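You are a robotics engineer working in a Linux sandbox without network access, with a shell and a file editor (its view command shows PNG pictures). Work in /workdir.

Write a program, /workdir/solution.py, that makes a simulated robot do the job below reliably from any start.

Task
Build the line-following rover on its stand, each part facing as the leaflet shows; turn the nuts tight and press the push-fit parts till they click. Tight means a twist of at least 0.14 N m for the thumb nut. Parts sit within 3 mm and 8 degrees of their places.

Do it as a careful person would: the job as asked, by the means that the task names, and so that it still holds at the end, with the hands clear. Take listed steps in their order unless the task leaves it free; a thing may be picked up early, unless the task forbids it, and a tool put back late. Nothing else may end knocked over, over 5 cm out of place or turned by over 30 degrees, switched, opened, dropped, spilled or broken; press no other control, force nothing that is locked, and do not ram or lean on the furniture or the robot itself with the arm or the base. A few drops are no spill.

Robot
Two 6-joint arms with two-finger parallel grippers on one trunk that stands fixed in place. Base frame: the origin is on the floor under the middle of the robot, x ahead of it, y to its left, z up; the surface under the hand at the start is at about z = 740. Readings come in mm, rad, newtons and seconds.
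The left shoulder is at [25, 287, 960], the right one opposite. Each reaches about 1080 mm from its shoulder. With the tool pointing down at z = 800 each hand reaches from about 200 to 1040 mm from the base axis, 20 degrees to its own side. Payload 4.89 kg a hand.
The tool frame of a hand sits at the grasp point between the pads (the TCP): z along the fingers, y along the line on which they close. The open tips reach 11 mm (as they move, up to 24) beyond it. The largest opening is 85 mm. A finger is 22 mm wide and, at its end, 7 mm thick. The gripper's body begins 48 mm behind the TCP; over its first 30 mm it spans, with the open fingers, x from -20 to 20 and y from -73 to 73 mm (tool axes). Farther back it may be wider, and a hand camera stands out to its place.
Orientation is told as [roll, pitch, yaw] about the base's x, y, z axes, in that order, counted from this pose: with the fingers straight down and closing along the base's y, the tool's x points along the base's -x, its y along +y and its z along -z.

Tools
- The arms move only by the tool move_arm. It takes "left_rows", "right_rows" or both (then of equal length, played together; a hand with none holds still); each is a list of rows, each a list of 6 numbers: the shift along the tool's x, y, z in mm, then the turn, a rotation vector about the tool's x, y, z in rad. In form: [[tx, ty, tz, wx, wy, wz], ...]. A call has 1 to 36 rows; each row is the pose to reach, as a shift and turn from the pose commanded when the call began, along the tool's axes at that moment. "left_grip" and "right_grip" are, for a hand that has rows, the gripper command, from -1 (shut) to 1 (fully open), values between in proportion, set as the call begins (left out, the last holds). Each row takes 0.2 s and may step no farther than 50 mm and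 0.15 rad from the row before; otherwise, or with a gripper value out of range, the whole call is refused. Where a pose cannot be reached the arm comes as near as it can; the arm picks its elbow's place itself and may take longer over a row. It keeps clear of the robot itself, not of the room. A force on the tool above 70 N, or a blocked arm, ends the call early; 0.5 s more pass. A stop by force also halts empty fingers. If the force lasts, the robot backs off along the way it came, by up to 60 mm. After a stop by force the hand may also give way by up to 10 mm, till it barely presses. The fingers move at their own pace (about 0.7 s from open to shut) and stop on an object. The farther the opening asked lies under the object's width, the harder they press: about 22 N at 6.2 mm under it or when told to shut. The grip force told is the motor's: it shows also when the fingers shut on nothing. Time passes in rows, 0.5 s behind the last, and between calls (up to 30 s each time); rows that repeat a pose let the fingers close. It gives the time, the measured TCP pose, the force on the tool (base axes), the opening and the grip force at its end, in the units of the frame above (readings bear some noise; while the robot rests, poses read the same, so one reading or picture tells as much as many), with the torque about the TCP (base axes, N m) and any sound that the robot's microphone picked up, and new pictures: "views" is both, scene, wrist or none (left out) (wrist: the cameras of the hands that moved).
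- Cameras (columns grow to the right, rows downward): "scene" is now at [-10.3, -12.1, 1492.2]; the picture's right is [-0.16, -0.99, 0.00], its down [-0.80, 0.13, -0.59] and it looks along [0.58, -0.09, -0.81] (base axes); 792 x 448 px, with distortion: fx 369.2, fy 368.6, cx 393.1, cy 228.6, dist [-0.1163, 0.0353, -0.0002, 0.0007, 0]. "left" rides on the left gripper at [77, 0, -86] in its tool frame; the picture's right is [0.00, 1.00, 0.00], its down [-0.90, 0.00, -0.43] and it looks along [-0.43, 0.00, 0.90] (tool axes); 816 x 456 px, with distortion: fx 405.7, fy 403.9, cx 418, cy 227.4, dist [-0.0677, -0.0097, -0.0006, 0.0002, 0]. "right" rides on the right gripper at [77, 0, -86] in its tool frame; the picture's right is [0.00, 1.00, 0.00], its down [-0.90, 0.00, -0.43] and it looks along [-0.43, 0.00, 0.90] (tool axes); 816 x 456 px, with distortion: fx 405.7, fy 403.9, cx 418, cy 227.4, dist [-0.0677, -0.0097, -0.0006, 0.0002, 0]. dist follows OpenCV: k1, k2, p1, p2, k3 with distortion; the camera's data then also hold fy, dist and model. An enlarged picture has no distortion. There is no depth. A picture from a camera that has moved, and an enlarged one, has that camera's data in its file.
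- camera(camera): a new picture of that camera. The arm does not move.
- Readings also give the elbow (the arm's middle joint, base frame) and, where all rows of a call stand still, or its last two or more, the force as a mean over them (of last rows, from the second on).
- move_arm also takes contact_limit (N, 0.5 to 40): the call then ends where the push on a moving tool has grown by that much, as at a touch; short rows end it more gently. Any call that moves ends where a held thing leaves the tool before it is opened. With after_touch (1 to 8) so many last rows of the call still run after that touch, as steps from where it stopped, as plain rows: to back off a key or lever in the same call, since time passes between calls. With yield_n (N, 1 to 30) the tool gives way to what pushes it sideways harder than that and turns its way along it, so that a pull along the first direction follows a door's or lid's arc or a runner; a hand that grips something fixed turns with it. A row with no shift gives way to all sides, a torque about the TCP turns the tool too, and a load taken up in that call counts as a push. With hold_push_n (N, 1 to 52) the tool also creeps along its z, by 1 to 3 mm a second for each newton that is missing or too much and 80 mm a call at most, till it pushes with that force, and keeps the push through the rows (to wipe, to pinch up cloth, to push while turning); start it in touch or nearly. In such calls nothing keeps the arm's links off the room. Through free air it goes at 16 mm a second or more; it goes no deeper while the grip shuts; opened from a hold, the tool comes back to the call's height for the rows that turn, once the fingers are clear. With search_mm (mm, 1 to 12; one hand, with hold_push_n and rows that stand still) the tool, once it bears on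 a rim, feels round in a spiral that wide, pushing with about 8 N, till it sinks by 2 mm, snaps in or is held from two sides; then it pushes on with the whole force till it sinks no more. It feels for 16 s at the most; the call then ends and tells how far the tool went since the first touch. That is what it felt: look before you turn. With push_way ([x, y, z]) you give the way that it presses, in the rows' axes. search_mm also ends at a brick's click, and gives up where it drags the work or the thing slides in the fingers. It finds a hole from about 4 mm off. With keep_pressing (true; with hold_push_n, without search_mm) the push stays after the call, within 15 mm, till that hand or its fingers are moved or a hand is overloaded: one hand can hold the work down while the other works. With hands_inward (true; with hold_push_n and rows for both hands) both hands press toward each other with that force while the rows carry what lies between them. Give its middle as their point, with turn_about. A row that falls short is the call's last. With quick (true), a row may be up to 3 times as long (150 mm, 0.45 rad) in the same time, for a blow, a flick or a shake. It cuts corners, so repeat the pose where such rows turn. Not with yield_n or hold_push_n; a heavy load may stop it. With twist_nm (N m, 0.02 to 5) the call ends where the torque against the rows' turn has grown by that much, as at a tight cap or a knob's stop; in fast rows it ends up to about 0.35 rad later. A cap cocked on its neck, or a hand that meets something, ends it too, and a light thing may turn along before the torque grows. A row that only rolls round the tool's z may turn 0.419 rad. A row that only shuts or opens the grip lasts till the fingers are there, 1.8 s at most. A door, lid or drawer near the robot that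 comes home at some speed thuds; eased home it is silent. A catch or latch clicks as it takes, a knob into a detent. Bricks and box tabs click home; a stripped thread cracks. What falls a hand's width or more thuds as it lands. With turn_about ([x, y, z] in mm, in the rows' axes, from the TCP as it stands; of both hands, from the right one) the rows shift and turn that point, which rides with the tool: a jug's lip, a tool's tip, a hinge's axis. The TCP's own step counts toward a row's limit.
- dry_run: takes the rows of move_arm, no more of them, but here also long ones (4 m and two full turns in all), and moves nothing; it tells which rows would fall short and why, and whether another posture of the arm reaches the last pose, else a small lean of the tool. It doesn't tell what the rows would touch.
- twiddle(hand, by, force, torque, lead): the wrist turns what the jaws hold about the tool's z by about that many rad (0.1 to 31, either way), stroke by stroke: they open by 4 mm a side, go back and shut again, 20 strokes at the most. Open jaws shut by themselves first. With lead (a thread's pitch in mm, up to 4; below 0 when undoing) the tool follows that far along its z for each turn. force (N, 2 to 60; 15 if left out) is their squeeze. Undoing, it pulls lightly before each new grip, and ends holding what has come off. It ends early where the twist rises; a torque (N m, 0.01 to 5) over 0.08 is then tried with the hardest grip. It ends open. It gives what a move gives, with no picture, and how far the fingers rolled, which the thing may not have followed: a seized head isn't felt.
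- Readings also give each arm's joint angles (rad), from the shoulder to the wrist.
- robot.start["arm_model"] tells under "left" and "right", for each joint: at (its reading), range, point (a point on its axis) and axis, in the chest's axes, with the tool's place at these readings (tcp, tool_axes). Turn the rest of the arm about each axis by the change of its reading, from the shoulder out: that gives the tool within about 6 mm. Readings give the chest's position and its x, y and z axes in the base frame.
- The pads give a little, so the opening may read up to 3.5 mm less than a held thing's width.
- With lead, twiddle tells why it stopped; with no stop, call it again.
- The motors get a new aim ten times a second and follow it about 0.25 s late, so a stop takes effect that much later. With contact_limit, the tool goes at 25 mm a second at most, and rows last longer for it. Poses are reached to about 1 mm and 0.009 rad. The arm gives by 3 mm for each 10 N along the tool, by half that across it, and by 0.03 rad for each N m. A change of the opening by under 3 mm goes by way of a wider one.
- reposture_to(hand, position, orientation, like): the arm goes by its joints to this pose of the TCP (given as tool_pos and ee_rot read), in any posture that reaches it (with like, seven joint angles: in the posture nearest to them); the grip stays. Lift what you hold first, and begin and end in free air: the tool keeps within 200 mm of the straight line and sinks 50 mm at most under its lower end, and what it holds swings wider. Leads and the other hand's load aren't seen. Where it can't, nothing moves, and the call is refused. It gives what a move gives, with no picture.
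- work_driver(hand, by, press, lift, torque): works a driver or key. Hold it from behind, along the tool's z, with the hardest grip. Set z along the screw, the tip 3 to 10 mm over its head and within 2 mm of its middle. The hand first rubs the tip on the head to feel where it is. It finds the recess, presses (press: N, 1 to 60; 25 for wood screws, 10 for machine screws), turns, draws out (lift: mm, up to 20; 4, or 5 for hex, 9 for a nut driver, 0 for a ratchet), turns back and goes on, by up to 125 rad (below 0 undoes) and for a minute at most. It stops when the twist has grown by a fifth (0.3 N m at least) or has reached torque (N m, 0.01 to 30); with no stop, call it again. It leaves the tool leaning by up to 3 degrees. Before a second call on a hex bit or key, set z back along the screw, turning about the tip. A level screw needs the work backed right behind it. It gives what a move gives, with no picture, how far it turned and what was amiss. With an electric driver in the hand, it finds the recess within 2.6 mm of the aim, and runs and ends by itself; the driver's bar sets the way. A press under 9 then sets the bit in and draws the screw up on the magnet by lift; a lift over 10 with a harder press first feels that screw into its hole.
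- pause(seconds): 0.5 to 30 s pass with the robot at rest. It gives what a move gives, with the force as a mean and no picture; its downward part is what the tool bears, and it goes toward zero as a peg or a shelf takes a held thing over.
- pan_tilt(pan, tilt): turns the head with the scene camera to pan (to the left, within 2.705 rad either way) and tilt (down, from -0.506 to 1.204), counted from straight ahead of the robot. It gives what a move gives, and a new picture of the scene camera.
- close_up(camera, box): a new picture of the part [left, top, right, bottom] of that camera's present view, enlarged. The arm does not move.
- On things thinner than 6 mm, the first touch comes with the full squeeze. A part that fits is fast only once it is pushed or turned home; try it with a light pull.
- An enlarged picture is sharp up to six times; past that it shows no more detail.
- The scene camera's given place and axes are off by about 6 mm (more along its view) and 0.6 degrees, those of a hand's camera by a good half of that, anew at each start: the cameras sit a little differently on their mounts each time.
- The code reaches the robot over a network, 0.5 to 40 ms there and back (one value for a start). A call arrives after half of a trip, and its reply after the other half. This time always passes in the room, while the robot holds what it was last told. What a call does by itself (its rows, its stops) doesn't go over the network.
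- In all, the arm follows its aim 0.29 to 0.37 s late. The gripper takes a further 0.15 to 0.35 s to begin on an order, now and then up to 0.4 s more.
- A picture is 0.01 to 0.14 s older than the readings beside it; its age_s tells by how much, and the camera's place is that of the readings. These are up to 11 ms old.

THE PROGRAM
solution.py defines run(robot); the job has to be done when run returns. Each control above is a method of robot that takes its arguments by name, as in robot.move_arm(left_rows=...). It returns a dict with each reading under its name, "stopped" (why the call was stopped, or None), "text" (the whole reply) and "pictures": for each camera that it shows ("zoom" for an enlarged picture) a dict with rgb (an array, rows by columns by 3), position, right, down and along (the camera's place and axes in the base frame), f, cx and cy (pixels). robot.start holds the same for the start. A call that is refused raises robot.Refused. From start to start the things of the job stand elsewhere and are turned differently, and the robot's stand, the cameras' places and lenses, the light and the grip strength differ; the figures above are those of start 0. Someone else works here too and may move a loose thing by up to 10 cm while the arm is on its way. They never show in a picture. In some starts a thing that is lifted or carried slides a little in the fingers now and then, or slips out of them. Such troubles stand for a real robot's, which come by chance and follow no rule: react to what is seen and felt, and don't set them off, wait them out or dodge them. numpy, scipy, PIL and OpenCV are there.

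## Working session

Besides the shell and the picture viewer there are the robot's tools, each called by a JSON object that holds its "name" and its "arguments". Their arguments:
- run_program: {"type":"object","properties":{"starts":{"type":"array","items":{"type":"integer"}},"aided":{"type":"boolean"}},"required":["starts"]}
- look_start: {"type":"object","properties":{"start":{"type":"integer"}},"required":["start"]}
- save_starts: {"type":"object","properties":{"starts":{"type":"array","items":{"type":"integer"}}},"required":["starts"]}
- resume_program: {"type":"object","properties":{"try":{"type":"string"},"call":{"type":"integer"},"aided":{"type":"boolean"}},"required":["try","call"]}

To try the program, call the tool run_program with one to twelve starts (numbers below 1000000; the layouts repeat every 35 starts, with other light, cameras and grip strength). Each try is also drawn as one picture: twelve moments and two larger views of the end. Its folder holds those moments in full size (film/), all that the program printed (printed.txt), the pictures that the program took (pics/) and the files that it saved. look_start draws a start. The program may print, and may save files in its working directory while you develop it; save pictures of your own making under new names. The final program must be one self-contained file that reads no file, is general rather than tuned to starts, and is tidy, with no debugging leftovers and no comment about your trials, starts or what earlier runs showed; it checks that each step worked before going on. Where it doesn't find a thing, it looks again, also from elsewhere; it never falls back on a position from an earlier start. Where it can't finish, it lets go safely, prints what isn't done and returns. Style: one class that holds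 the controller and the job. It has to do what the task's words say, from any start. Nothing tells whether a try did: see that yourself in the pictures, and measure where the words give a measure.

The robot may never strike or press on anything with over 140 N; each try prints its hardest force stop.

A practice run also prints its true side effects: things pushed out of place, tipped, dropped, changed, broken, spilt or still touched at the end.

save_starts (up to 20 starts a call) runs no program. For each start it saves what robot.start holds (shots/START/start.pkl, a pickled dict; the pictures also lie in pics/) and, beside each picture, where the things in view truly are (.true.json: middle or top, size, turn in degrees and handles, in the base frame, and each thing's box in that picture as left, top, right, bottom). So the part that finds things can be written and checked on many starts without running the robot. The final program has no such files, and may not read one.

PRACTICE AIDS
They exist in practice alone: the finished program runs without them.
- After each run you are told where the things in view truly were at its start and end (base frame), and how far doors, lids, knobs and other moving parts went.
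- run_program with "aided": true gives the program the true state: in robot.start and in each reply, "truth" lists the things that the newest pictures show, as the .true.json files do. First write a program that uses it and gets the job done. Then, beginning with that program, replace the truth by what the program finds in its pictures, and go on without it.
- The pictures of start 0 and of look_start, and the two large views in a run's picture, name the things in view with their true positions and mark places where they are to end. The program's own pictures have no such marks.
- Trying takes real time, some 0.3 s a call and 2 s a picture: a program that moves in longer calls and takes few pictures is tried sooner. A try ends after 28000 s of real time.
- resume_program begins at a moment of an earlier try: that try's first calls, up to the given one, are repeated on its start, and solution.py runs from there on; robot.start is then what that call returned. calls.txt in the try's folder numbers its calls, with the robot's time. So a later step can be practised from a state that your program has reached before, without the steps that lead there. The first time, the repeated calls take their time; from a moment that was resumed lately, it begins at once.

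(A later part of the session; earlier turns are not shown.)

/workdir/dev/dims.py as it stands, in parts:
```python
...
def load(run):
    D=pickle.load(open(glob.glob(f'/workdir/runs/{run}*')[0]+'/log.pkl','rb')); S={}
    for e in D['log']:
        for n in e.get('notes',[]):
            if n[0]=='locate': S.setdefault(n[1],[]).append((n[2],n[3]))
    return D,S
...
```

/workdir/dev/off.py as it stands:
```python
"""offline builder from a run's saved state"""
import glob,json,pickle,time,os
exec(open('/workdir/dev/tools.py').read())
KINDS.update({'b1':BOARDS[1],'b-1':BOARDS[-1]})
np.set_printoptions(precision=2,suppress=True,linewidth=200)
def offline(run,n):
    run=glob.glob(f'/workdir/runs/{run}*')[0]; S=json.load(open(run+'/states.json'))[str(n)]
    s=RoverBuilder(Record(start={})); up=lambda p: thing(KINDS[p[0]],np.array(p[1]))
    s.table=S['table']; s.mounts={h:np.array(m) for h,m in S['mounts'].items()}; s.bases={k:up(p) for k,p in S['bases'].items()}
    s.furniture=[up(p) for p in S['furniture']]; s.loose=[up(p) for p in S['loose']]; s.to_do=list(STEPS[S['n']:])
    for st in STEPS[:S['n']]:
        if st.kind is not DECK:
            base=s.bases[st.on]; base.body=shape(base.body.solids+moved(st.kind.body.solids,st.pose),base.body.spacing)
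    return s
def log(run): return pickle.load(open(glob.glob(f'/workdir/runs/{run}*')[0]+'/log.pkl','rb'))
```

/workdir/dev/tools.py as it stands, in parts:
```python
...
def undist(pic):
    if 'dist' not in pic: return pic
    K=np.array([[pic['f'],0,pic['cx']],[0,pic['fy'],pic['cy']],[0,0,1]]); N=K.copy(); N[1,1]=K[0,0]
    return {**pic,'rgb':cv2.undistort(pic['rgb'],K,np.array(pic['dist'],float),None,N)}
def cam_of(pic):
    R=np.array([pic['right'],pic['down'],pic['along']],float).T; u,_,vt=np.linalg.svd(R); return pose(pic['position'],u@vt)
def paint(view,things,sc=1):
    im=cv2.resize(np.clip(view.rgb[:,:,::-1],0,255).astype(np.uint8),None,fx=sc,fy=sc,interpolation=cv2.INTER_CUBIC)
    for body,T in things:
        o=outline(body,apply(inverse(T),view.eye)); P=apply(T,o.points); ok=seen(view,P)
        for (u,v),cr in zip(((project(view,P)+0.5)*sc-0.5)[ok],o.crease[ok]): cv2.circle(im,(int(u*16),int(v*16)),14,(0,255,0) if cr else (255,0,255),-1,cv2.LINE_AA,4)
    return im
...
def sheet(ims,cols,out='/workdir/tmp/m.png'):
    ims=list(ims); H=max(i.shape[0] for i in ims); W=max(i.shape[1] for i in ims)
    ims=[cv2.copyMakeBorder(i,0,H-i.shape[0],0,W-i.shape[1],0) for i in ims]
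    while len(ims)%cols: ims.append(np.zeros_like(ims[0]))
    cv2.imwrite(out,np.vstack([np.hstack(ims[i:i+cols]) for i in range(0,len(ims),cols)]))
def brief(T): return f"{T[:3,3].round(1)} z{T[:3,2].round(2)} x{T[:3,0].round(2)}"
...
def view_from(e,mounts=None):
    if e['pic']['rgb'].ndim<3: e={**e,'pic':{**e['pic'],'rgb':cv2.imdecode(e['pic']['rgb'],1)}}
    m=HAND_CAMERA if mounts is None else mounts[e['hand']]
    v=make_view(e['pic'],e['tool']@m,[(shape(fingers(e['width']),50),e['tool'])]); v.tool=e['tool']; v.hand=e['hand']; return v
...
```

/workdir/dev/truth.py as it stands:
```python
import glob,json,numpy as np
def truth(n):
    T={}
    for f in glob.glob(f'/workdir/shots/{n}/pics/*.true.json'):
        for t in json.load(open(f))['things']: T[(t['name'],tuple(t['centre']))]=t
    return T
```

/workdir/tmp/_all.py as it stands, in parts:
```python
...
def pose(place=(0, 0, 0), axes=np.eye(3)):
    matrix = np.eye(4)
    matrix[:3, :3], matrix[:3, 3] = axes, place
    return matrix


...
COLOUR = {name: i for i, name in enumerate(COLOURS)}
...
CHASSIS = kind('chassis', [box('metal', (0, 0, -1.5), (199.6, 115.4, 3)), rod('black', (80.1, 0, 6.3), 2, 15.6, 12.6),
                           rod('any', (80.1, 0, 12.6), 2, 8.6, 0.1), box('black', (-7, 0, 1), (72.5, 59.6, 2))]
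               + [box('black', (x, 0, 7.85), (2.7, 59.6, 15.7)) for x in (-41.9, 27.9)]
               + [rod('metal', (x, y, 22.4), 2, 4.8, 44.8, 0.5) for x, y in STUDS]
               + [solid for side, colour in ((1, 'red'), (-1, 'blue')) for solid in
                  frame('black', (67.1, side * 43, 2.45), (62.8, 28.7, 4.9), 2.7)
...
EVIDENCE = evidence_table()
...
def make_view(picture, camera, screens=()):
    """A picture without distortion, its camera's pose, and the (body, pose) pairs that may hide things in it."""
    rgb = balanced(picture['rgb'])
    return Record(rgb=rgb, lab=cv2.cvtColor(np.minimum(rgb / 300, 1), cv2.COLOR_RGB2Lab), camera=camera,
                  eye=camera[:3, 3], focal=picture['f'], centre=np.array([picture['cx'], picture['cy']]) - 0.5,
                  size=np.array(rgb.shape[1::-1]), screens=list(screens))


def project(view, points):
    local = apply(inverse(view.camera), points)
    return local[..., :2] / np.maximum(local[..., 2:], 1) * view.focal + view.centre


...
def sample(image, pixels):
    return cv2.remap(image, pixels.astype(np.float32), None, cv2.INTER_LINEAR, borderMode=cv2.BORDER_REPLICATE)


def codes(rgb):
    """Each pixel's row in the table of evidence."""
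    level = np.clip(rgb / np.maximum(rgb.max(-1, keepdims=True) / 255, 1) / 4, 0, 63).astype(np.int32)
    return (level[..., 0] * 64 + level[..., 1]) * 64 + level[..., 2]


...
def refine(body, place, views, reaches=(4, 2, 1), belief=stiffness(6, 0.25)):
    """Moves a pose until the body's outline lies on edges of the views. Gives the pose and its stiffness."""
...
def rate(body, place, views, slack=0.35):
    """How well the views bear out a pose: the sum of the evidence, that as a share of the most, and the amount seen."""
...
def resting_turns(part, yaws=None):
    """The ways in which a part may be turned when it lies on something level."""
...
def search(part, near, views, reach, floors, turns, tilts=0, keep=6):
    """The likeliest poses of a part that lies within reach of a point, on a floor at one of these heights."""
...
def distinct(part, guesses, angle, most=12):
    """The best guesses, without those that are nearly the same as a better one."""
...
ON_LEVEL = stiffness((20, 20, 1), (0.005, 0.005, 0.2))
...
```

```bash
cd /workdir && ls runs | tail -12; cat runs/016_start3/trace.txt | head -30; cat runs/016_start4/trace.txt | head; cat runs/016_start3/calls.txt | head -40; grep -n "TRAVEL\|RELAY\|plan" runs/016_start2/trace.txt | head -60
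```

```text
009_start0
010_start0
011_start0
012_start0
013_start0
014_start0
015_start0
016_start0
016_start2
016_start3
016_start4
017_start2
[  40s c22] cpu {}
[  39s c21] cpu {}
1 2.4 s move_arm
2 6.1 s move_arm
3 7.2 s pan_tilt
4 7.3 s close_up
5 11.3 s pan_tilt
6 11.4 s close_up
7 16.9 s move_arm
8 17.8 s move_arm
9 17.9 s close_up
10 21.5 s move_arm
11 21.6 s close_up
12 25.3 s move_arm
13 25.4 s close_up
14 29.1 s move_arm
15 29.1 s close_up
16 34.9 s move_arm
17 36.0 s move_arm
18 36.1 s close_up
19 39.6 s move_arm
20 39.7 s close_up
21 43.6 s move_arm
22 43.6 s close_up
4:[ 233s c77]  plan left w 21.6 open 34.6 cost 1.1 take z [-0.01 -0.   -1.  ] goal [644.7 132.8 812.2] z[ 0. -0. -1.] x[-1.  0. -0.] spare 197
12:[ 285s c107]  plan left w 21.6 open 28.6 cost 0.8 take z [ 0.24 -0.11 -0.97] goal [630.2  46.8 807.8] z[ 0.26 -0.   -0.97] x[-0.97  0.   -0.26] spare 245
20:[ 334s c140]  plan left w 56 open 69 cost 0.0 take z [-0.   -0.05 -1.  ] goal [665.  161.8 797. ] z[ 0. -0. -1.] x[-0.01 -1.    0.  ] spare 242
28:[ 386s c167]  plan NONE
29:[ 390s c167]  RELAY right w 56 open 69 cost 0.0 take z [ 0.   -0.01 -1.  ] goal [503.2 -79.6 792. ] z[ 0. -0. -1.] x[ 0.  1. -0.] spare 290
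34:[ 425s c183]  plan NONE
35:[ 428s c183]  RELAY right w 56 open 69 cost 0.0 take z [-0.  0. -1.] goal [503.2 -79.6 792. ] z[ 0. -0. -1.] x[ 0.  1. -0.] spare 250
40:[ 470s c200]  plan NONE
41:[ 472s c200]  RELAY right w 56 open 69 cost 0.0 take z [-0.  0. -1.] goal [503.2 -79.6 792. ] z[ 0.  0. -1.] x[ 0. -1. -0.] spare 249
46:[ 514s c218]  plan NONE
47:[ 518s c218]  RELAY right w 56 open 69 cost 0.0 take z [ 0. -0. -1.] goal [503.2 -79.6 792. ] z[ 0. -0. -1.] x[ 0.  1. -0.] spare 249
54:[ 575s c237]  plan left w 18 open 25 cost 0.0 take z [ 0.01 -0.   -1.  ] goal [578.3 106.7 803. ] z[ 0. -0. -1.] x[-1.    0.01 -0.  ] spare 118
62:[ 633s c275]  plan left w 18 open 31 cost 0.0 take z [ 0.01 -0.17 -0.98] goal [577.7  72.4 803.1] z[ 0. -0. -1.] x[-1.    0.01 -0.  ] spare 96
70:[ 699s c311]  plan left w 16 open 29 cost 0.0 take z [-0.01 -0.04 -1.  ] goal [502.2 117.  805.6] z[-0. -0. -1.] x[-1.    0.01  0.  ] spare 189
78:[ 745s c338]  plan left w 22 open 35 cost 2.5 take z [ 0.82  0.29 -0.5 ] goal [501.8  81.2 810.2] z[-0.01 -0.5  -0.87] x[ 0.01  0.87 -0.5 ] spare 25
79:[ 755s c342]   TRAVEL FAILED left [ 337.7 -190.4  790.6] z[ 0.82  0.29 -0.5 ] x[0.48 0.14 0.87] from [ 347.2 -133.2 1080.6] z[ 0.78  0.27 -0.57] x[0.47 0.36 0.81]
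82:[ 770s c349]  plan left w 22 open 35 cost 2.5 take z [ 0.82  0.29 -0.5 ] goal [501.8  81.2 810.2] z[-0.01 -0.5  -0.87] x[ 0.01  0.87 -0.5 ] spare 25
83:[ 778s c353]   TRAVEL FAILED left [ 337.5 -190.2  790.5] z[ 0.82  0.29 -0.5 ] x[0.48 0.14 0.87] from [ 350.2 -133.3 1079. ] z[ 0.78  0.27 -0.57] x[0.47 0.36 0.81]
86:[ 798s c360]  plan left w 22 open 35 cost 2.5 take z [ 0.82  0.28 -0.5 ] goal [501.8  81.2 810.2] z[-0.01 -0.5  -0.87] x[ 0.01  0.87 -0.5 ] spare 25
87:[ 809s c364]   TRAVEL FAILED left [ 337.5 -190.2  790.3] z[ 0.82  0.28 -0.5 ] x[0.47 0.14 0.87] from [ 351.7 -135.2 1081.3] z[ 0.77  0.27 -0.57] x[0.47 0.35 0.81]
90:[ 827s c371]  plan left w 22 open 35 cost 2.5 take z [ 0.82  0.28 -0.5 ] goal [501.8  81.2 810.2] z[-0.01 -0.5  -0.87] x[ 0.01  0.87 -0.5 ] spare 25
91:[ 838s c375]   TRAVEL FAILED left [ 337.7 -190.   790.5] z[ 0.82  0.28 -0.5 ] x[0.48 0.14 0.87] from [ 350.8 -134.8 1079.2] z[ 0.78  0.27 -0.57] x[0.47 0.35 0.81]
96:[ 857s c380]  plan left w 12 open 25 cost 0.0 take z [-0.   -0.01 -1.  ] goal [532.5 134.9 812.7] z[ 0. -0. -1.] x[-0.01 -1.    0.  ] spare 204
104:[ 920s c417]  plan left w 12 open 25 cost 0.0 take z [-0.   -0.02 -1.  ] goal [532.   46.8 813.1] z[ 0. -0. -1.] x[ 0.87  0.49 -0.  ] spare 216
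113:[ 991s c463]  plan left w 12 open 25 cost 0.0 take z [-0.01 -0.01 -1.  ] goal [609.  139.1 812.9] z[ 0. -0. -1.] x[-1.    0.01 -0.  ] spare 61
121:[1064s c498]  plan left w 12 open 25 cost 0.0 take z [-0.01 -0.01 -1.  ] goal [608.   40.6 813.1] z[ 0. -0. -1.] x[-1.    0.01 -0.  ] spare 42
129:[1188s c578]  plan left w 57 open 70 cost 0.0 take z [-0.03 -0.1  -0.99] goal [589.9  89.6 826.8] z[ 0. -0. -1.] x[-1.  0. -0.] spare 156
137:[1296s c623]  plan right w 21 open 34 cost 0.0 take z [-0.  0. -1.] goal [532.3 134.2 837.7] z[ 0. -0. -1.] x[ 0.7  -0.71  0.  ] spare 189
148:[1601s c649]  plan right w 21 open 34 cost 0.0 take z [-0.02  0.01 -1.  ] goal [532.1  46.1 838.1] z[ 0. -0. -1.] x[ 0.01  1.   -0.  ] spare 252
163:[1714s c684]  plan left w 21 open 34 cost 0.0 take z [ 0.03  0.   -1.  ] goal [532.1  45.8 837.8] z[ 0. -0. -1.] x[ 0.71  0.71 -0.  ] spare 298
188:    return self.finish(plan.hand, step)
203:[1947s c699] cpu {'play': 2, 'travel': 9, 'picture': 2, 'look': 13, 'go_and_look': 18, 'calibrate': 7, 'sweep': 3, 'find_furniture': 3, 'find_parts': 90, 'survey': 112, 'locate': 58, 'plan_seating': 68, 'grasp': 7, 'aim': 4, 'finish': 5, 'do': 153, 'plan_relay': 15}
```

```bash
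cd /workdir && python - <<'E'
exec(open('dev/truth.py').read())
import pickle
for n in range(20):
    T=truth(n)
    ch=[t for t in T.values() if 'chassis' in t['name'].lower() or 'stand' in t['name'].lower()]
    print(n,[(t['name'],t['centre'],t.get('yaw')) for t in ch])
s=pickle.load(open('shots/0/start.pkl','rb'))
print(s['arm_model'])
E
```

```text
0 []
1 []
2 []
3 []
4 []
5 []
6 []
7 []
8 []
9 []
10 []
11 []
12 []
13 []
14 []
15 []
16 []
17 []
18 []
19 []
{'left': {'at': [0.25726, 0.1014, 0.0, 1.62822, 1.7298, 1.57062, 0.25761], 'range': [[-2.96706, 2.96706], [-1.65806, 1.95477], [0.0, 0.0], [0.03491, 2.86234], [-1.15192, 4.76475], [-2.96706, 2.96706], [-3.05433, 3.05433]], 'point': [[60.0, 420.0, 0.0], [24.9, 286.5, 0.0], [24.9, 286.5, 0.0], [99.8, 402.3, 422.8], [474.1, 303.8, 360.8], [441.8, 181.0, 360.8], [538.5, 155.5, 260.8]], 'axis': [[0.0, 0.0, -1.0], [0.2545, 0.9671, 0.0], [0.0, 0.0, 0.0], [0.2545, 0.9671, 0.0], [-0.2545, -0.9671, 0.0], [0.9671, -0.2545, 0.0002], [-0.0001, 0.0003, 1.0]], 'slides': [False, False, False, False, False, False, False], 'tcp': [538.5, 155.5, 118.8], 'tool_axes': [[-1.0, -0.0002, -0.0001], [-0.0002, 1.0, -0.0003], [0.0001, -0.0003, -1.0]]}, 'right': {'at': [-0.01361, 0.04049, 0.0, 1.79472, 1.83521, 1.5708, -0.01361], 'range': [[-2.96706, 2.96706], [-1.65806, 1.95477], [0.0, 0.0], [0.03491, 2.86234], [-1.15192, 4.76475], [-2.96706, 2.96706], [-3.05433, 3.05433]], 'point': [[60.0, -420.0, 0.0], [61.9, -282.0, 0.0], [61.9, -282.0, 0.0], [77.3, -413.2, 424.7], [455.6, -418.4, 322.2], [457.4, -291.4, 322.2], [557.4, -292.8, 222.2]], 'axis': [[0.0, 0.0, 1.0], [0.0137, 0.9999, 0.0], [0.0, 0.0, 0.0], [0.0137, 0.9999, 0.0], [-0.0137, -0.9999, 0.0], [-0.9999, 0.0137, -0.0001], [0.0001, 0.0, -1.0]], 'slides': [False, False, False, False, False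, False, False], 'tcp': [557.4, -292.8, 80.2], 'tool_axes': [[-1.0, 0.0, -0.0001], [0.0, 1.0, 0.0], [0.0001, 0.0, -1.0]]}}
```

```bash
cd /workdir && cat > tmp/cal.py <<'E'
exec(open('/workdir/dev/off.py').read())
ims=[]
for run in ('016_start3','016_start4'):
    L=log(run); print(L['things'][0][0],brief(L['things'][0][1]))
    ch=L['things'][0][1]; fits=[]
    for e in L['log']:
        v=view_from(e)
        guess = fits[0][0] if fits else search(CHASSIS, ch[:3, 3], [v], 30, [ch[2, 3] - 3],[ch[:3, :3]])[0]
        fit = refine(CHASSIS.body, guess, [v], (8, 5, 2.5, 1.2, 0.7))
        r=rate(CHASSIS.body, fit[0], [v]); print(brief(guess),'->',brief(fit[0]),round(r.share,2))
        if r.share>0.35: fits.append(fit)
        ims.append(cv2.resize(paint(v,[(CHASSIS.body,fit[0])]),(480,270)))
sheet(ims,4)
E
python tmp/cal.py
```

```text
chassis [403.3  62.9 771.5] z[ 0.01 -0.    1.  ] x[ 1.   -0.02 -0.01]
[404.7  89.  772. ] z[ 0.01 -0.    1.  ] x[ 1.   -0.02 -0.01] -> [404.1  90.1 772.1] z[0.02 0.02 1.  ] x[ 1.   -0.01 -0.02] -0.02
[393.1  65.9 772. ] z[ 0.01 -0.    1.  ] x[ 1.   -0.02 -0.01] -> [395.9  64.6 771.3] z[-0.02  0.04  1.  ] x[ 1.   -0.03  0.02] 0.1
[431.1  52.7 772. ] z[ 0.01 -0.    1.  ] x[ 1.   -0.02 -0.01] -> [429.3  55.3 778.8] z[-0.03  0.    1.  ] x[ 1.   -0.01  0.04] -0.16
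[409.6  84.  772. ] z[ 0.01 -0.    1.  ] x[ 1.   -0.02 -0.01] -> [410.7  83.7 772.3] z[0.12 0.02 0.99] x[ 0.99 -0.11 -0.12] 0.02
[424.5  70.8 772. ] z[ 0.01 -0.    1.  ] x[ 1.   -0.02 -0.01] -> [424.   71.9 773.8] z[0.06 0.01 1.  ] x[ 1.    0.03 -0.06] 0.08
[394.8  90.6 772. ] z[ 0.01 -0.    1.  ] x[ 1.   -0.02 -0.01] -> [393.   93.6 770. ] z[-0.02 -0.03  1.  ] x[ 1.   -0.04  0.02] -0.01
[412.9  34.5 772. ] z[ 0.01 -0.    1.  ] x[ 1.   -0.02 -0.01] -> [412.8  32.3 766.5] z[0.04 0.05 1.  ] x[ 1.   -0.02 -0.03] 0.01
chassis [353.7  -3.8 771.5] z[0. 0. 1.] x[ 1.   -0.01 -0.  ]
[351.7  24.  772. ] z[0. 0. 1.] x[ 1.   -0.01 -0.  ] -> [353.5  24.6 770.6] z[-0.01 -0.01  1.  ] x[1.   0.01 0.01] -0.02
[340.2 -28.8 772. ] z[0. 0. 1.] x[ 1.   -0.01 -0.  ] -> [342.3 -29.2 775.6] z[0.01 0.02 1.  ] x[ 1.   -0.03 -0.01] 0.12
[379.8 -17.3 772. ] z[0. 0. 1.] x[ 1.   -0.01 -0.  ] -> [381.6 -20.1 774.1] z[-0.05  0.06  1.  ] x[ 1.   -0.05  0.05] -0.05
[356.7  19.  772. ] z[0. 0. 1.] x[ 1.   -0.01 -0.  ] -> [357.3  18.1 768.1] z[0.07 0.01 1.  ] x[ 0.99 -0.08 -0.07] -0.05
[358.3  20.7 772. ] z[0. 0. 1.] x[ 1.   -0.01 -0.  ] -> [358.8  20.4 773.5] z[ 0.06 -0.02  1.  ] x[ 1.    0.01 -0.06] 0.04
[345.1  24.  772. ] z[0. 0. 1.] x[ 1.   -0.01 -0.  ] -> [346.2  23.4 774.1] z[ 0.02 -0.03  1.  ] x[ 1.   -0.01 -0.02] -0.27
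[364.9 -17.3 772. ] z[0. 0. 1.] x[ 1.   -0.01 -0.  ] -> [362.5 -17.7 774.4] z[-0.02  0.07  1.  ] x[ 1.   -0.02  0.02] -0.06
```

View /workdir/tmp/m.png

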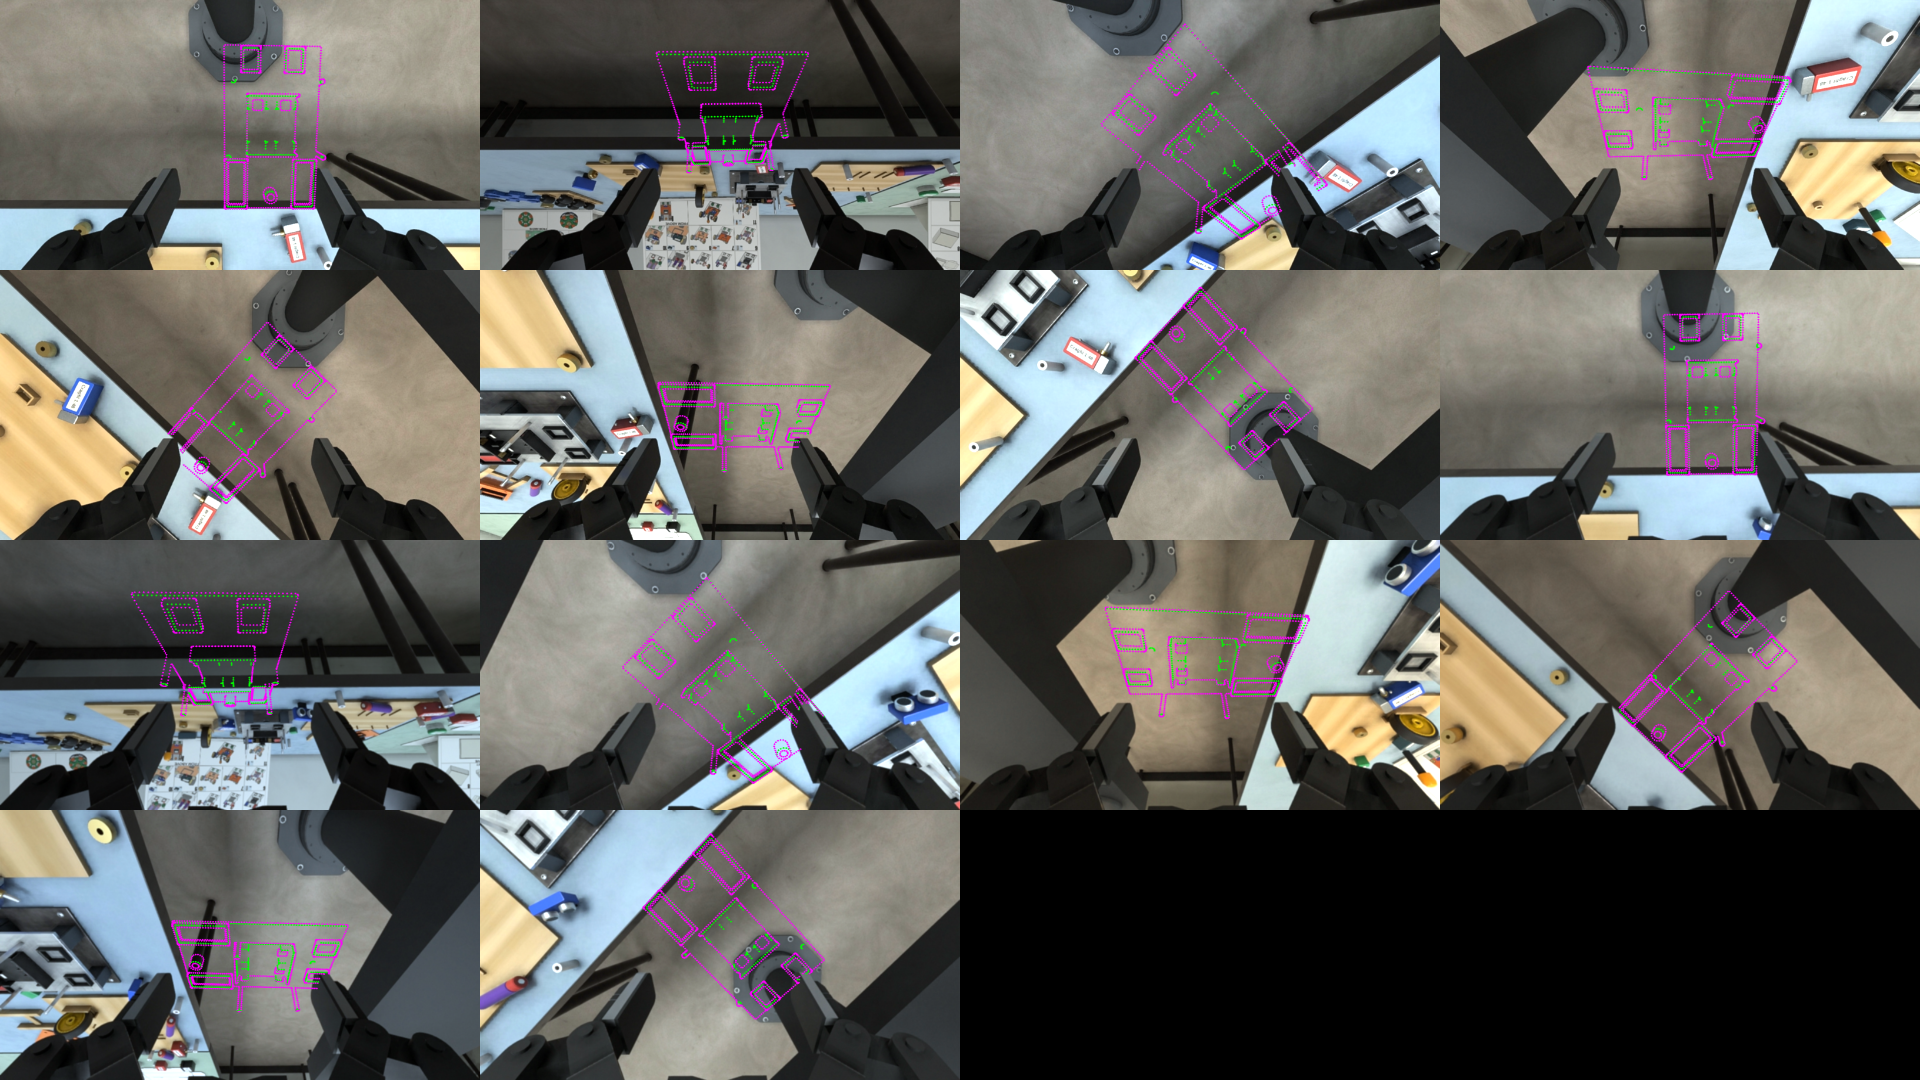

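```bash
cd /workdir && ls runs/016_start3/pics | head; ls runs/016_start3/pics | wc -l; python - <<'E'
import cv2,glob,numpy as np
ims=[]
for r in ('016_start3','016_start4'):
    for f in sorted(glob.glob(f'runs/{r}/pics/*.png'))[:4]:
        print(f); ims.append(cv2.resize(cv2.imread(f),(792,448)))
cv2.imwrite('tmp/m.png',np.vstack([np.hstack(ims[0:2]),np.hstack(ims[4:6])]))
E
```

```text
000_left.json
000_left.png
000_right.json
000_right.png
000_scene.json
000_scene.png
004_scene.json
004_scene.png
005_zoom.json
005_zoom.png
28
runs/016_start3/pics/000_left.png
runs/016_start3/pics/000_right.png
runs/016_start3/pics/000_scene.png
runs/016_start3/pics/004_scene.png
runs/016_start4/pics/000_left.png
runs/016_start4/pics/000_right.png
runs/016_start4/pics/000_scene.png
runs/016_start4/pics/004_scene.png
```

View /workdir/tmp/m.png

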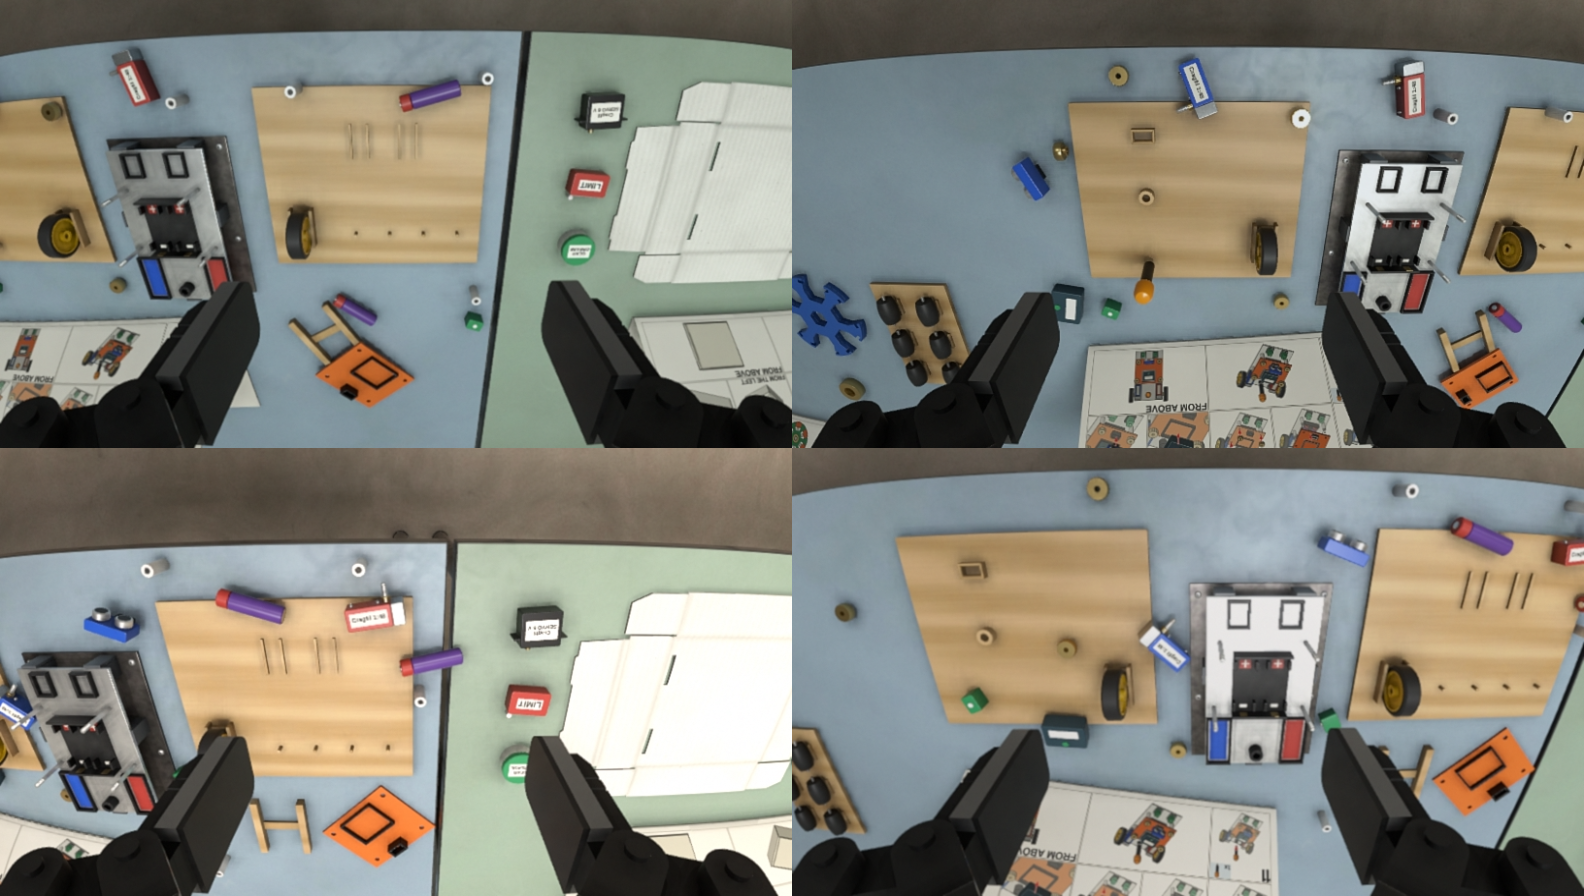

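```bash
cd /workdir && ls runs/016_start3/pics; python - <<'E'
import cv2,glob,numpy as np
ims=[]
for r in ('016_start3','016_start4'):
    for f in sorted(glob.glob(f'runs/{r}/pics/*zoom.png'))[:2]:
        print(f); ims.append(cv2.resize(cv2.imread(f),(792,448)))
cv2.imwrite('tmp/m.png',np.vstack([np.hstack(ims[0:2]),np.hstack(ims[2:4])]))
E
cat runs/016_start3/pics/005_zoom.json; ls runs/*/pics/005_zoom.png
```

```text
000_left.json
000_left.png
000_right.json
000_right.png
000_scene.json
000_scene.png
004_scene.json
004_scene.png
005_zoom.json
005_zoom.png
006_scene.json
006_scene.png
007_zoom.json
007_zoom.png
011_zoom.json
011_zoom.png
013_zoom.json
013_zoom.png
016_zoom.json
016_zoom.png
018_zoom.json
018_zoom.png
022_zoom.json
022_zoom.png
024_zoom.json
024_zoom.png
027_zoom.json
027_zoom.png
runs/016_start3/pics/005_zoom.png
runs/016_start3/pics/007_zoom.png
runs/016_start4/pics/005_zoom.png
runs/016_start4/pics/007_zoom.png
{"position": [-1.2, -0.1, 1503.7], "right": [-0.0015, -1.0, 0.0], "down": [-0.717, 0.0011, -0.6971], "along": [0.6971, -0.0011, -0.717], "f": 518.6, "cx": 396.9, "cy": 223.4, "age_s": 0.113}runs/003_start1/pics/005_zoom.png
runs/004_start1/pics/005_zoom.png
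runs/006_start0/pics/005_zoom.png
runs/006_start2/pics/005_zoom.png
runs/006_start3/pics/005_zoom.png
runs/006_start4/pics/005_zoom.png
runs/006_start5/pics/005_zoom.png
runs/006_start6/pics/005_zoom.png
runs/006_start7/pics/005_zoom.png
runs/006_start8/pics/005_zoom.png
runs/009_start0/pics/005_zoom.png
runs/010_start0/pics/005_zoom.png
runs/011_start0/pics/005_zoom.png
runs/016_start0/pics/005_zoom.png
runs/016_start2/pics/005_zoom.png
runs/016_start3/pics/005_zoom.png
runs/016_start4/pics/005_zoom.png
```

View /workdir/tmp/m.png

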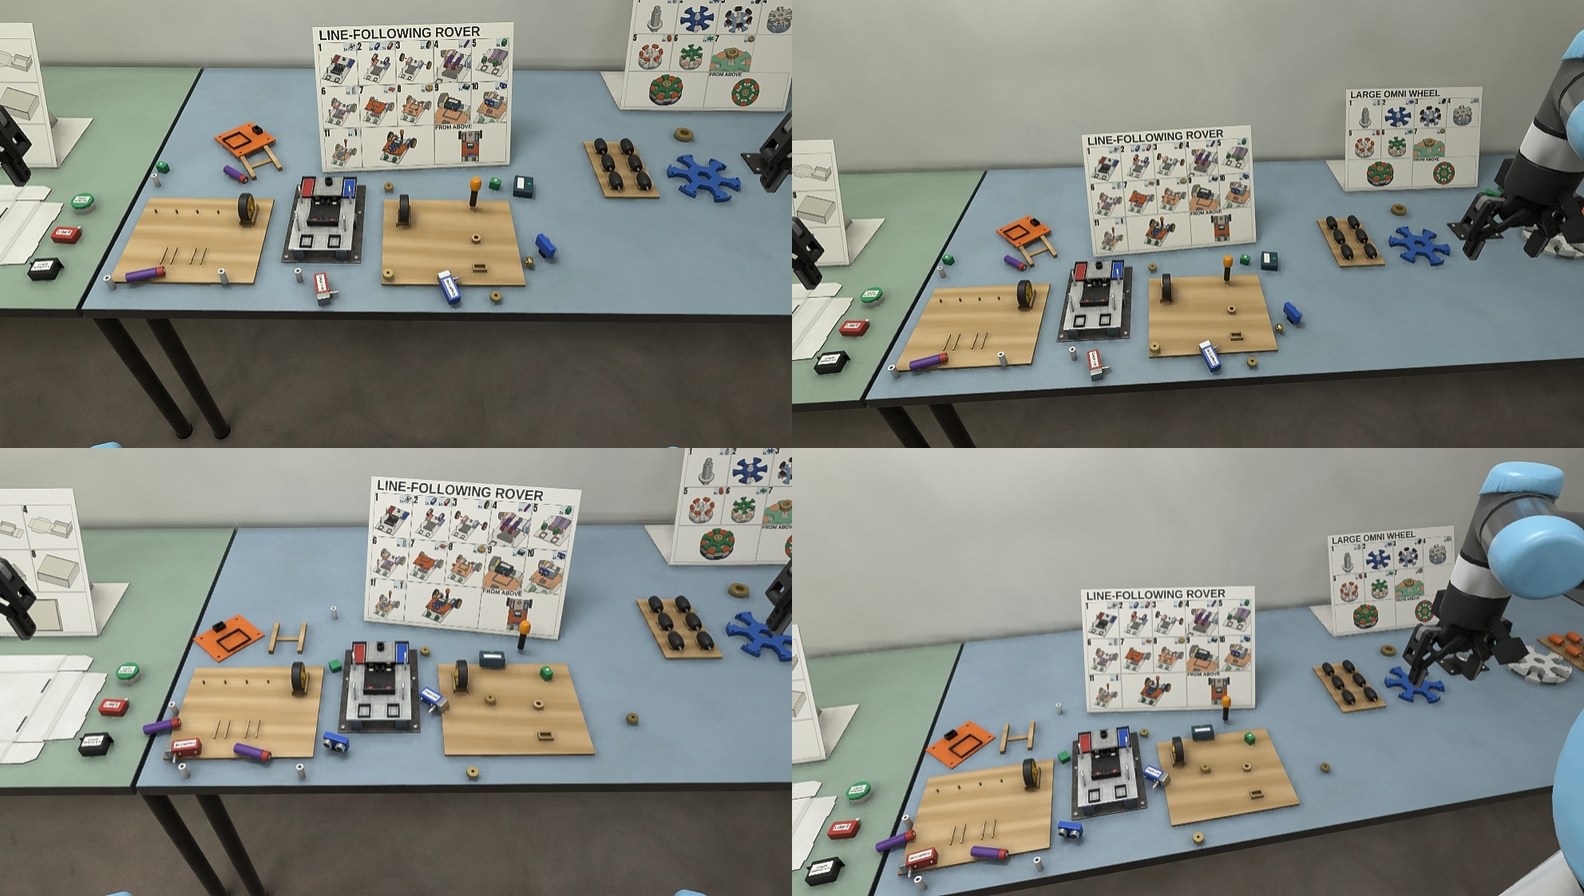

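```bash
cd /workdir && cat > tmp/fs.py <<'E'
exec(open('/workdir/dev/off.py').read())
import json
def load(f):
    d=json.load(open(f.replace('.png','.json'))); d['rgb']=cv2.imread(f)[:,:,::-1].copy(); return undist(d)
files=sorted(glob.glob('runs/016*/pics/005_zoom.png'))+[f'shots/{n}/pics/000_scene.png' for n in range(20)]
square = resting_turns(CHASSIS, np.arange(-0.3, 0.31, 0.1))
for f in files:
    p=load(f); view=make_view(p,cam_of(p)); t=time.time()
    tiles=list(itertools.product(range(480,900,100),range(-300,301,100),[772]))
    guesses=[g for tile in tiles for g in search(CHASSIS,np.array(tile,float),[view],75,[769],square,keep=1)]
    t1=time.time()-t
    fits = [rate(CHASSIS.body, refine(CHASSIS.body, guess, [view], (8, 4, 2), ON_LEVEL)[0], [view]) for guess in guesses]
    fits=distinct(CHASSIS,fits,3)
    print(f,[(a.pose[:2,3].round(),round(a.total),round(a.share,2)) for a in fits[:3]],round(t1,1),round(time.time()-t,1))
E
python tmp/fs.py
```

```text
runs/016_start0/pics/005_zoom.png [(array([586., -15.]), 2279, np.float64(0.41)), (array([559., -15.]), 578, np.float64(0.1)), (array([588., -25.]), 520, np.float64(0.1))] 8.5 12.7
runs/016_start2/pics/005_zoom.png [(array([580.,  85.]), 2402, np.float64(0.44)), (array([582.,  75.]), 895, np.float64(0.16)), (array([554.,  85.]), 830, np.float64(0.15))] 7.6 12.2
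runs/016_start3/pics/005_zoom.png [(array([742., 143.]), 2063, np.float64(0.4)), (array([404.,  -8.]), 1351, np.float64(0.23)), (array([406., 198.]), 1346, np.float64(0.23))] 9.1 14.8
runs/016_start4/pics/005_zoom.png [(array([688.,  33.]), 1821, np.float64(0.35)), (array([ 415., -165.]), 921, np.float64(0.16)), (array([ 416., -137.]), 806, np.float64(0.14))] 9.7 15.6
shots/0/pics/000_scene.png [(array([584., -13.]), 1612, np.float64(0.3)), (array([558., -14.]), 530, np.float64(0.1)), (array([585., -25.]), 302, np.float64(0.06))] 9.9 16.0
shots/1/pics/000_scene.png [(array([684., -21.]), 1551, np.float64(0.3)), (array([409., 316.]), 726, np.float64(0.13)), (array([ 409., -101.]), 718, np.float64(0.12))] 11.1 17.3
shots/2/pics/000_scene.png [(array([580.,  84.]), 2127, np.float64(0.39)), (array([554.,  84.]), 824, np.float64(0.15)), (array([582.,  74.]), 785, np.float64(0.14))] 11.3 17.4
shots/3/pics/000_scene.png [(array([742., 142.]), 1740, np.float64(0.34)), (array([405., 206.]), 1400, np.float64(0.24)), (array([400., -82.]), 1384, np.float64(0.23))] 11.2 18.5
shots/4/pics/000_scene.png [(array([691.,  33.]), 1416, np.float64(0.27)), (array([412., 194.]), 913, np.float64(0.15)), (array([ 415., -166.]), 837, np.float64(0.14))] 11.9 18.6
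shots/5/pics/000_scene.png [(array([580., -52.]), 2022, np.float64(0.37)), (array([520., -52.]), -1, np.float64(-0.0)), (array([ 940., -337.]), -76, np.float64(-0.02))] 10.2 15.9
shots/6/pics/000_scene.png [(array([574., -55.]), 1589, np.float64(0.29)), (array([545., -58.]), 91, np.float64(0.02)), (array([541., -47.]), -142, np.float64(-0.03))] 10.3 16.2
shots/7/pics/000_scene.png [(array([678., -19.]), 1443, np.float64(0.28)), (array([408.,  -2.]), 816, np.float64(0.14)), (array([402.,  99.]), 783, np.float64(0.13))] 10.1 15.9
shots/8/pics/000_scene.png [(array([589.,  -9.]), 1909, np.float64(0.35)), (array([559.,  -9.]), 494, np.float64(0.09)), (array([590., -25.]), 214, np.float64(0.04))] 10.5 16.3
shots/9/pics/000_scene.png [(array([641.,  90.]), 1654, np.float64(0.31)), (array([643.,  70.]), 382, np.float64(0.07)), (array([612.,  72.]), 185, np.float64(0.03))] 9.4 15.0
shots/10/pics/000_scene.png [(array([634., -10.]), 1689, np.float64(0.32)), (array([ 957., -223.]), 511, np.float64(0.11)), (array([637., -34.]), 363, np.float64(0.07))] 10.0 15.4
shots/11/pics/000_scene.png [(array([725., -15.]), 1575, np.float64(0.31)), (array([405.,  16.]), 1093, np.float64(0.18)), (array([406., 201.]), 1052, np.float64(0.18))] 9.2 13.9
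shots/12/pics/000_scene.png [(array([623.,  89.]), 1635, np.float64(0.31)), (array([622.,  69.]), 300, np.float64(0.06)), (array([635.,  67.]), 94, np.float64(0.02))] 9.7 15.2
shots/13/pics/000_scene.png [(array([403.,  96.]), 1452, np.float64(0.24)), (array([400., -83.]), 1383, np.float64(0.23)), (array([400.,   1.]), 1361, np.float64(0.23))] 8.5 14.2
shots/14/pics/000_scene.png [(array([687.,  43.]), 1305, np.float64(0.25)), (array([412.,  -7.]), 806, np.float64(0.14)), (array([ 413., -129.]), 769, np.float64(0.13))] 9.2 13.9
shots/15/pics/000_scene.png [(array([731., -64.]), 1580, np.float64(0.32)), (array([409., 175.]), 1123, np.float64(0.19)), (array([417., 132.]), 1026, np.float64(0.18))] 8.1 13.4
shots/16/pics/000_scene.png [(array([735., -63.]), 1464, np.float64(0.29)), (array([ 396., -199.]), 1331, np.float64(0.23)), (array([ 396., -301.]), 1292, np.float64(0.22))] 8.4 13.3
shots/17/pics/000_scene.png [(array([788., 140.]), 1414, np.float64(0.29)), (array([449., 324.]), 919, np.float64(0.16)), (array([510., -34.]), 776, np.float64(0.14))] 8.8 13.1
shots/18/pics/000_scene.png [(array([678.,  84.]), 1644, np.float64(0.32)), (array([405.,   6.]), 978, np.float64(0.16)), (array([404., 185.]), 918, np.float64(0.16))] 8.5 13.3
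shots/19/pics/000_scene.png [(array([723.,  -2.]), 1494, np.float64(0.3)), (array([406., 112.]), 764, np.float64(0.13)), (array([447., -55.]), 636, np.float64(0.11))] 9.4 15.1
```

```bash
cd /workdir && cat > tmp/fs.py <<'E'
exec(open('/workdir/dev/off.py').read())
import json
def load(f):
    d=json.load(open(f.replace('.png','.json'))); d['rgb']=cv2.imread(f)[:,:,::-1].copy(); return undist(d)
def between_boards(view, height):
    grid = np.stack(np.meshgrid(np.arange(300, 1100, 10.0), np.arange(-900, 901, 10.0), height), -1)[:, :, 0]
    wood = cv2.blur(EVIDENCE[codes(sample(view.rgb, project(view, grid))), COLOUR['wood']], (22, 26))
    merit = np.roll(wood, 24, 0) + np.roll(wood, -24, 0) - wood / 2
    return grid[np.unravel_index(merit.argmax(), merit.shape)]
files=sorted(glob.glob('runs/016*/pics/005_zoom.png'))+[f'shots/{n}/pics/000_scene.png' for n in range(20)]
square = resting_turns(CHASSIS, np.arange(-0.3, 0.31, 0.1))
for f in files:
    p=load(f); view=make_view(p,cam_of(p)); t=time.time()
    spot=between_boards(view,748)+50*X
    guesses=search(CHASSIS,spot,[view],70,[769],square,keep=3)
    fits = [rate(CHASSIS.body, refine(CHASSIS.body, guess, [view], (8, 4, 2), ON_LEVEL)[0], [view]) for guess in guesses]
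    fits=distinct(CHASSIS,fits,3)
    print(f,spot[:2],[(a.pose[:2,3].round(),round(a.total),float(round(a.share,2))) for a in fits[:2]],round(time.time()-t,1))
E
python tmp/fs.py
```

```text
runs/016_start0/pics/005_zoom.png [590. -10.] [(array([586., -15.]), 2274, 0.41), (array([586.,  -4.]), 639, 0.12)] 0.9
runs/016_start2/pics/005_zoom.png [580.  90.] [(array([580.,  85.]), 2406, 0.44), (array([581.,  96.]), 801, 0.14)] 0.9
runs/016_start3/pics/005_zoom.png [750. 140.] [(array([742., 143.]), 2063, 0.4), (array([747., 134.]), 801, 0.16)] 0.8
runs/016_start4/pics/005_zoom.png [690.  30.] [(array([688.,  33.]), 1811, 0.35), (array([691.,  22.]), 729, 0.14)] 0.9
shots/0/pics/000_scene.png [590. -10.] [(array([584., -13.]), 1611, 0.3), (array([585., -25.]), 276, 0.05)] 0.8
shots/1/pics/000_scene.png [690. -20.] [(array([684., -21.]), 1553, 0.3), (array([686., -32.]), 517, 0.1)] 0.8
shots/2/pics/000_scene.png [580.  90.] [(array([580.,  84.]), 2121, 0.39), (array([580.,  74.]), 862, 0.16)] 0.9
shots/3/pics/000_scene.png [740. 140.] [(array([742., 142.]), 1737, 0.34), (array([745., 131.]), 804, 0.16)] 0.8
shots/4/pics/000_scene.png [690.  30.] [(array([691.,  33.]), 1410, 0.27), (array([693.,  21.]), 554, 0.11)] 0.8
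shots/5/pics/000_scene.png [580. -50.] [(array([580., -52.]), 2018, 0.37), (array([578., -42.]), 707, 0.13)] 0.8
shots/6/pics/000_scene.png [570. -50.] [(array([574., -55.]), 1583, 0.29), (array([575., -64.]), 433, 0.08)] 0.9
shots/7/pics/000_scene.png [680. -20.] [(array([678., -19.]), 1437, 0.28), (array([679., -31.]), 459, 0.09)] 0.9
shots/8/pics/000_scene.png [570.   0.] [(array([589.,  -9.]), 1909, 0.35), (array([589., -19.]), 623, 0.11)] 0.8
shots/9/pics/000_scene.png [640. 100.] [(array([641.,  90.]), 1661, 0.31), (array([641.,  78.]), 715, 0.14)] 0.8
shots/10/pics/000_scene.png [640.   0.] [(array([634., -10.]), 1687, 0.32), (array([636.,  -0.]), 807, 0.15)] 0.8
shots/11/pics/000_scene.png [730. -10.] [(array([725., -15.]), 1574, 0.31), (array([725., -28.]), 619, 0.12)] 1.0
shots/12/pics/000_scene.png [630.  90.] [(array([623.,  89.]), 1631, 0.31), (array([623.,  78.]), 696, 0.13)] 0.9
shots/13/pics/000_scene.png [760. -10.] [(array([739., -15.]), 1264, 0.25), (array([740., -28.]), 333, 0.07)] 0.8
shots/14/pics/000_scene.png [690.  50.] [(array([687.,  43.]), 1326, 0.26), (array([688.,  31.]), 566, 0.11)] 0.9
shots/15/pics/000_scene.png [740. -60.] [(array([731., -64.]), 1581, 0.32), (array([729., -76.]), 415, 0.08)] 0.8
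shots/16/pics/000_scene.png [730. -60.] [(array([735., -63.]), 1447, 0.29), (array([736., -51.]), 457, 0.09)] 1.0
shots/17/pics/000_scene.png [790. 150.] [(array([788., 140.]), 1414, 0.29), (array([788., 128.]), 665, 0.13)] 0.9
shots/18/pics/000_scene.png [680.  80.] [(array([678.,  84.]), 1660, 0.32), (array([679.,  74.]), 678, 0.13)] 1.2
shots/19/pics/000_scene.png [730.   0.] [(array([723.,  -2.]), 1497, 0.3), (array([725.,   9.]), 417, 0.08)] 0.8
```

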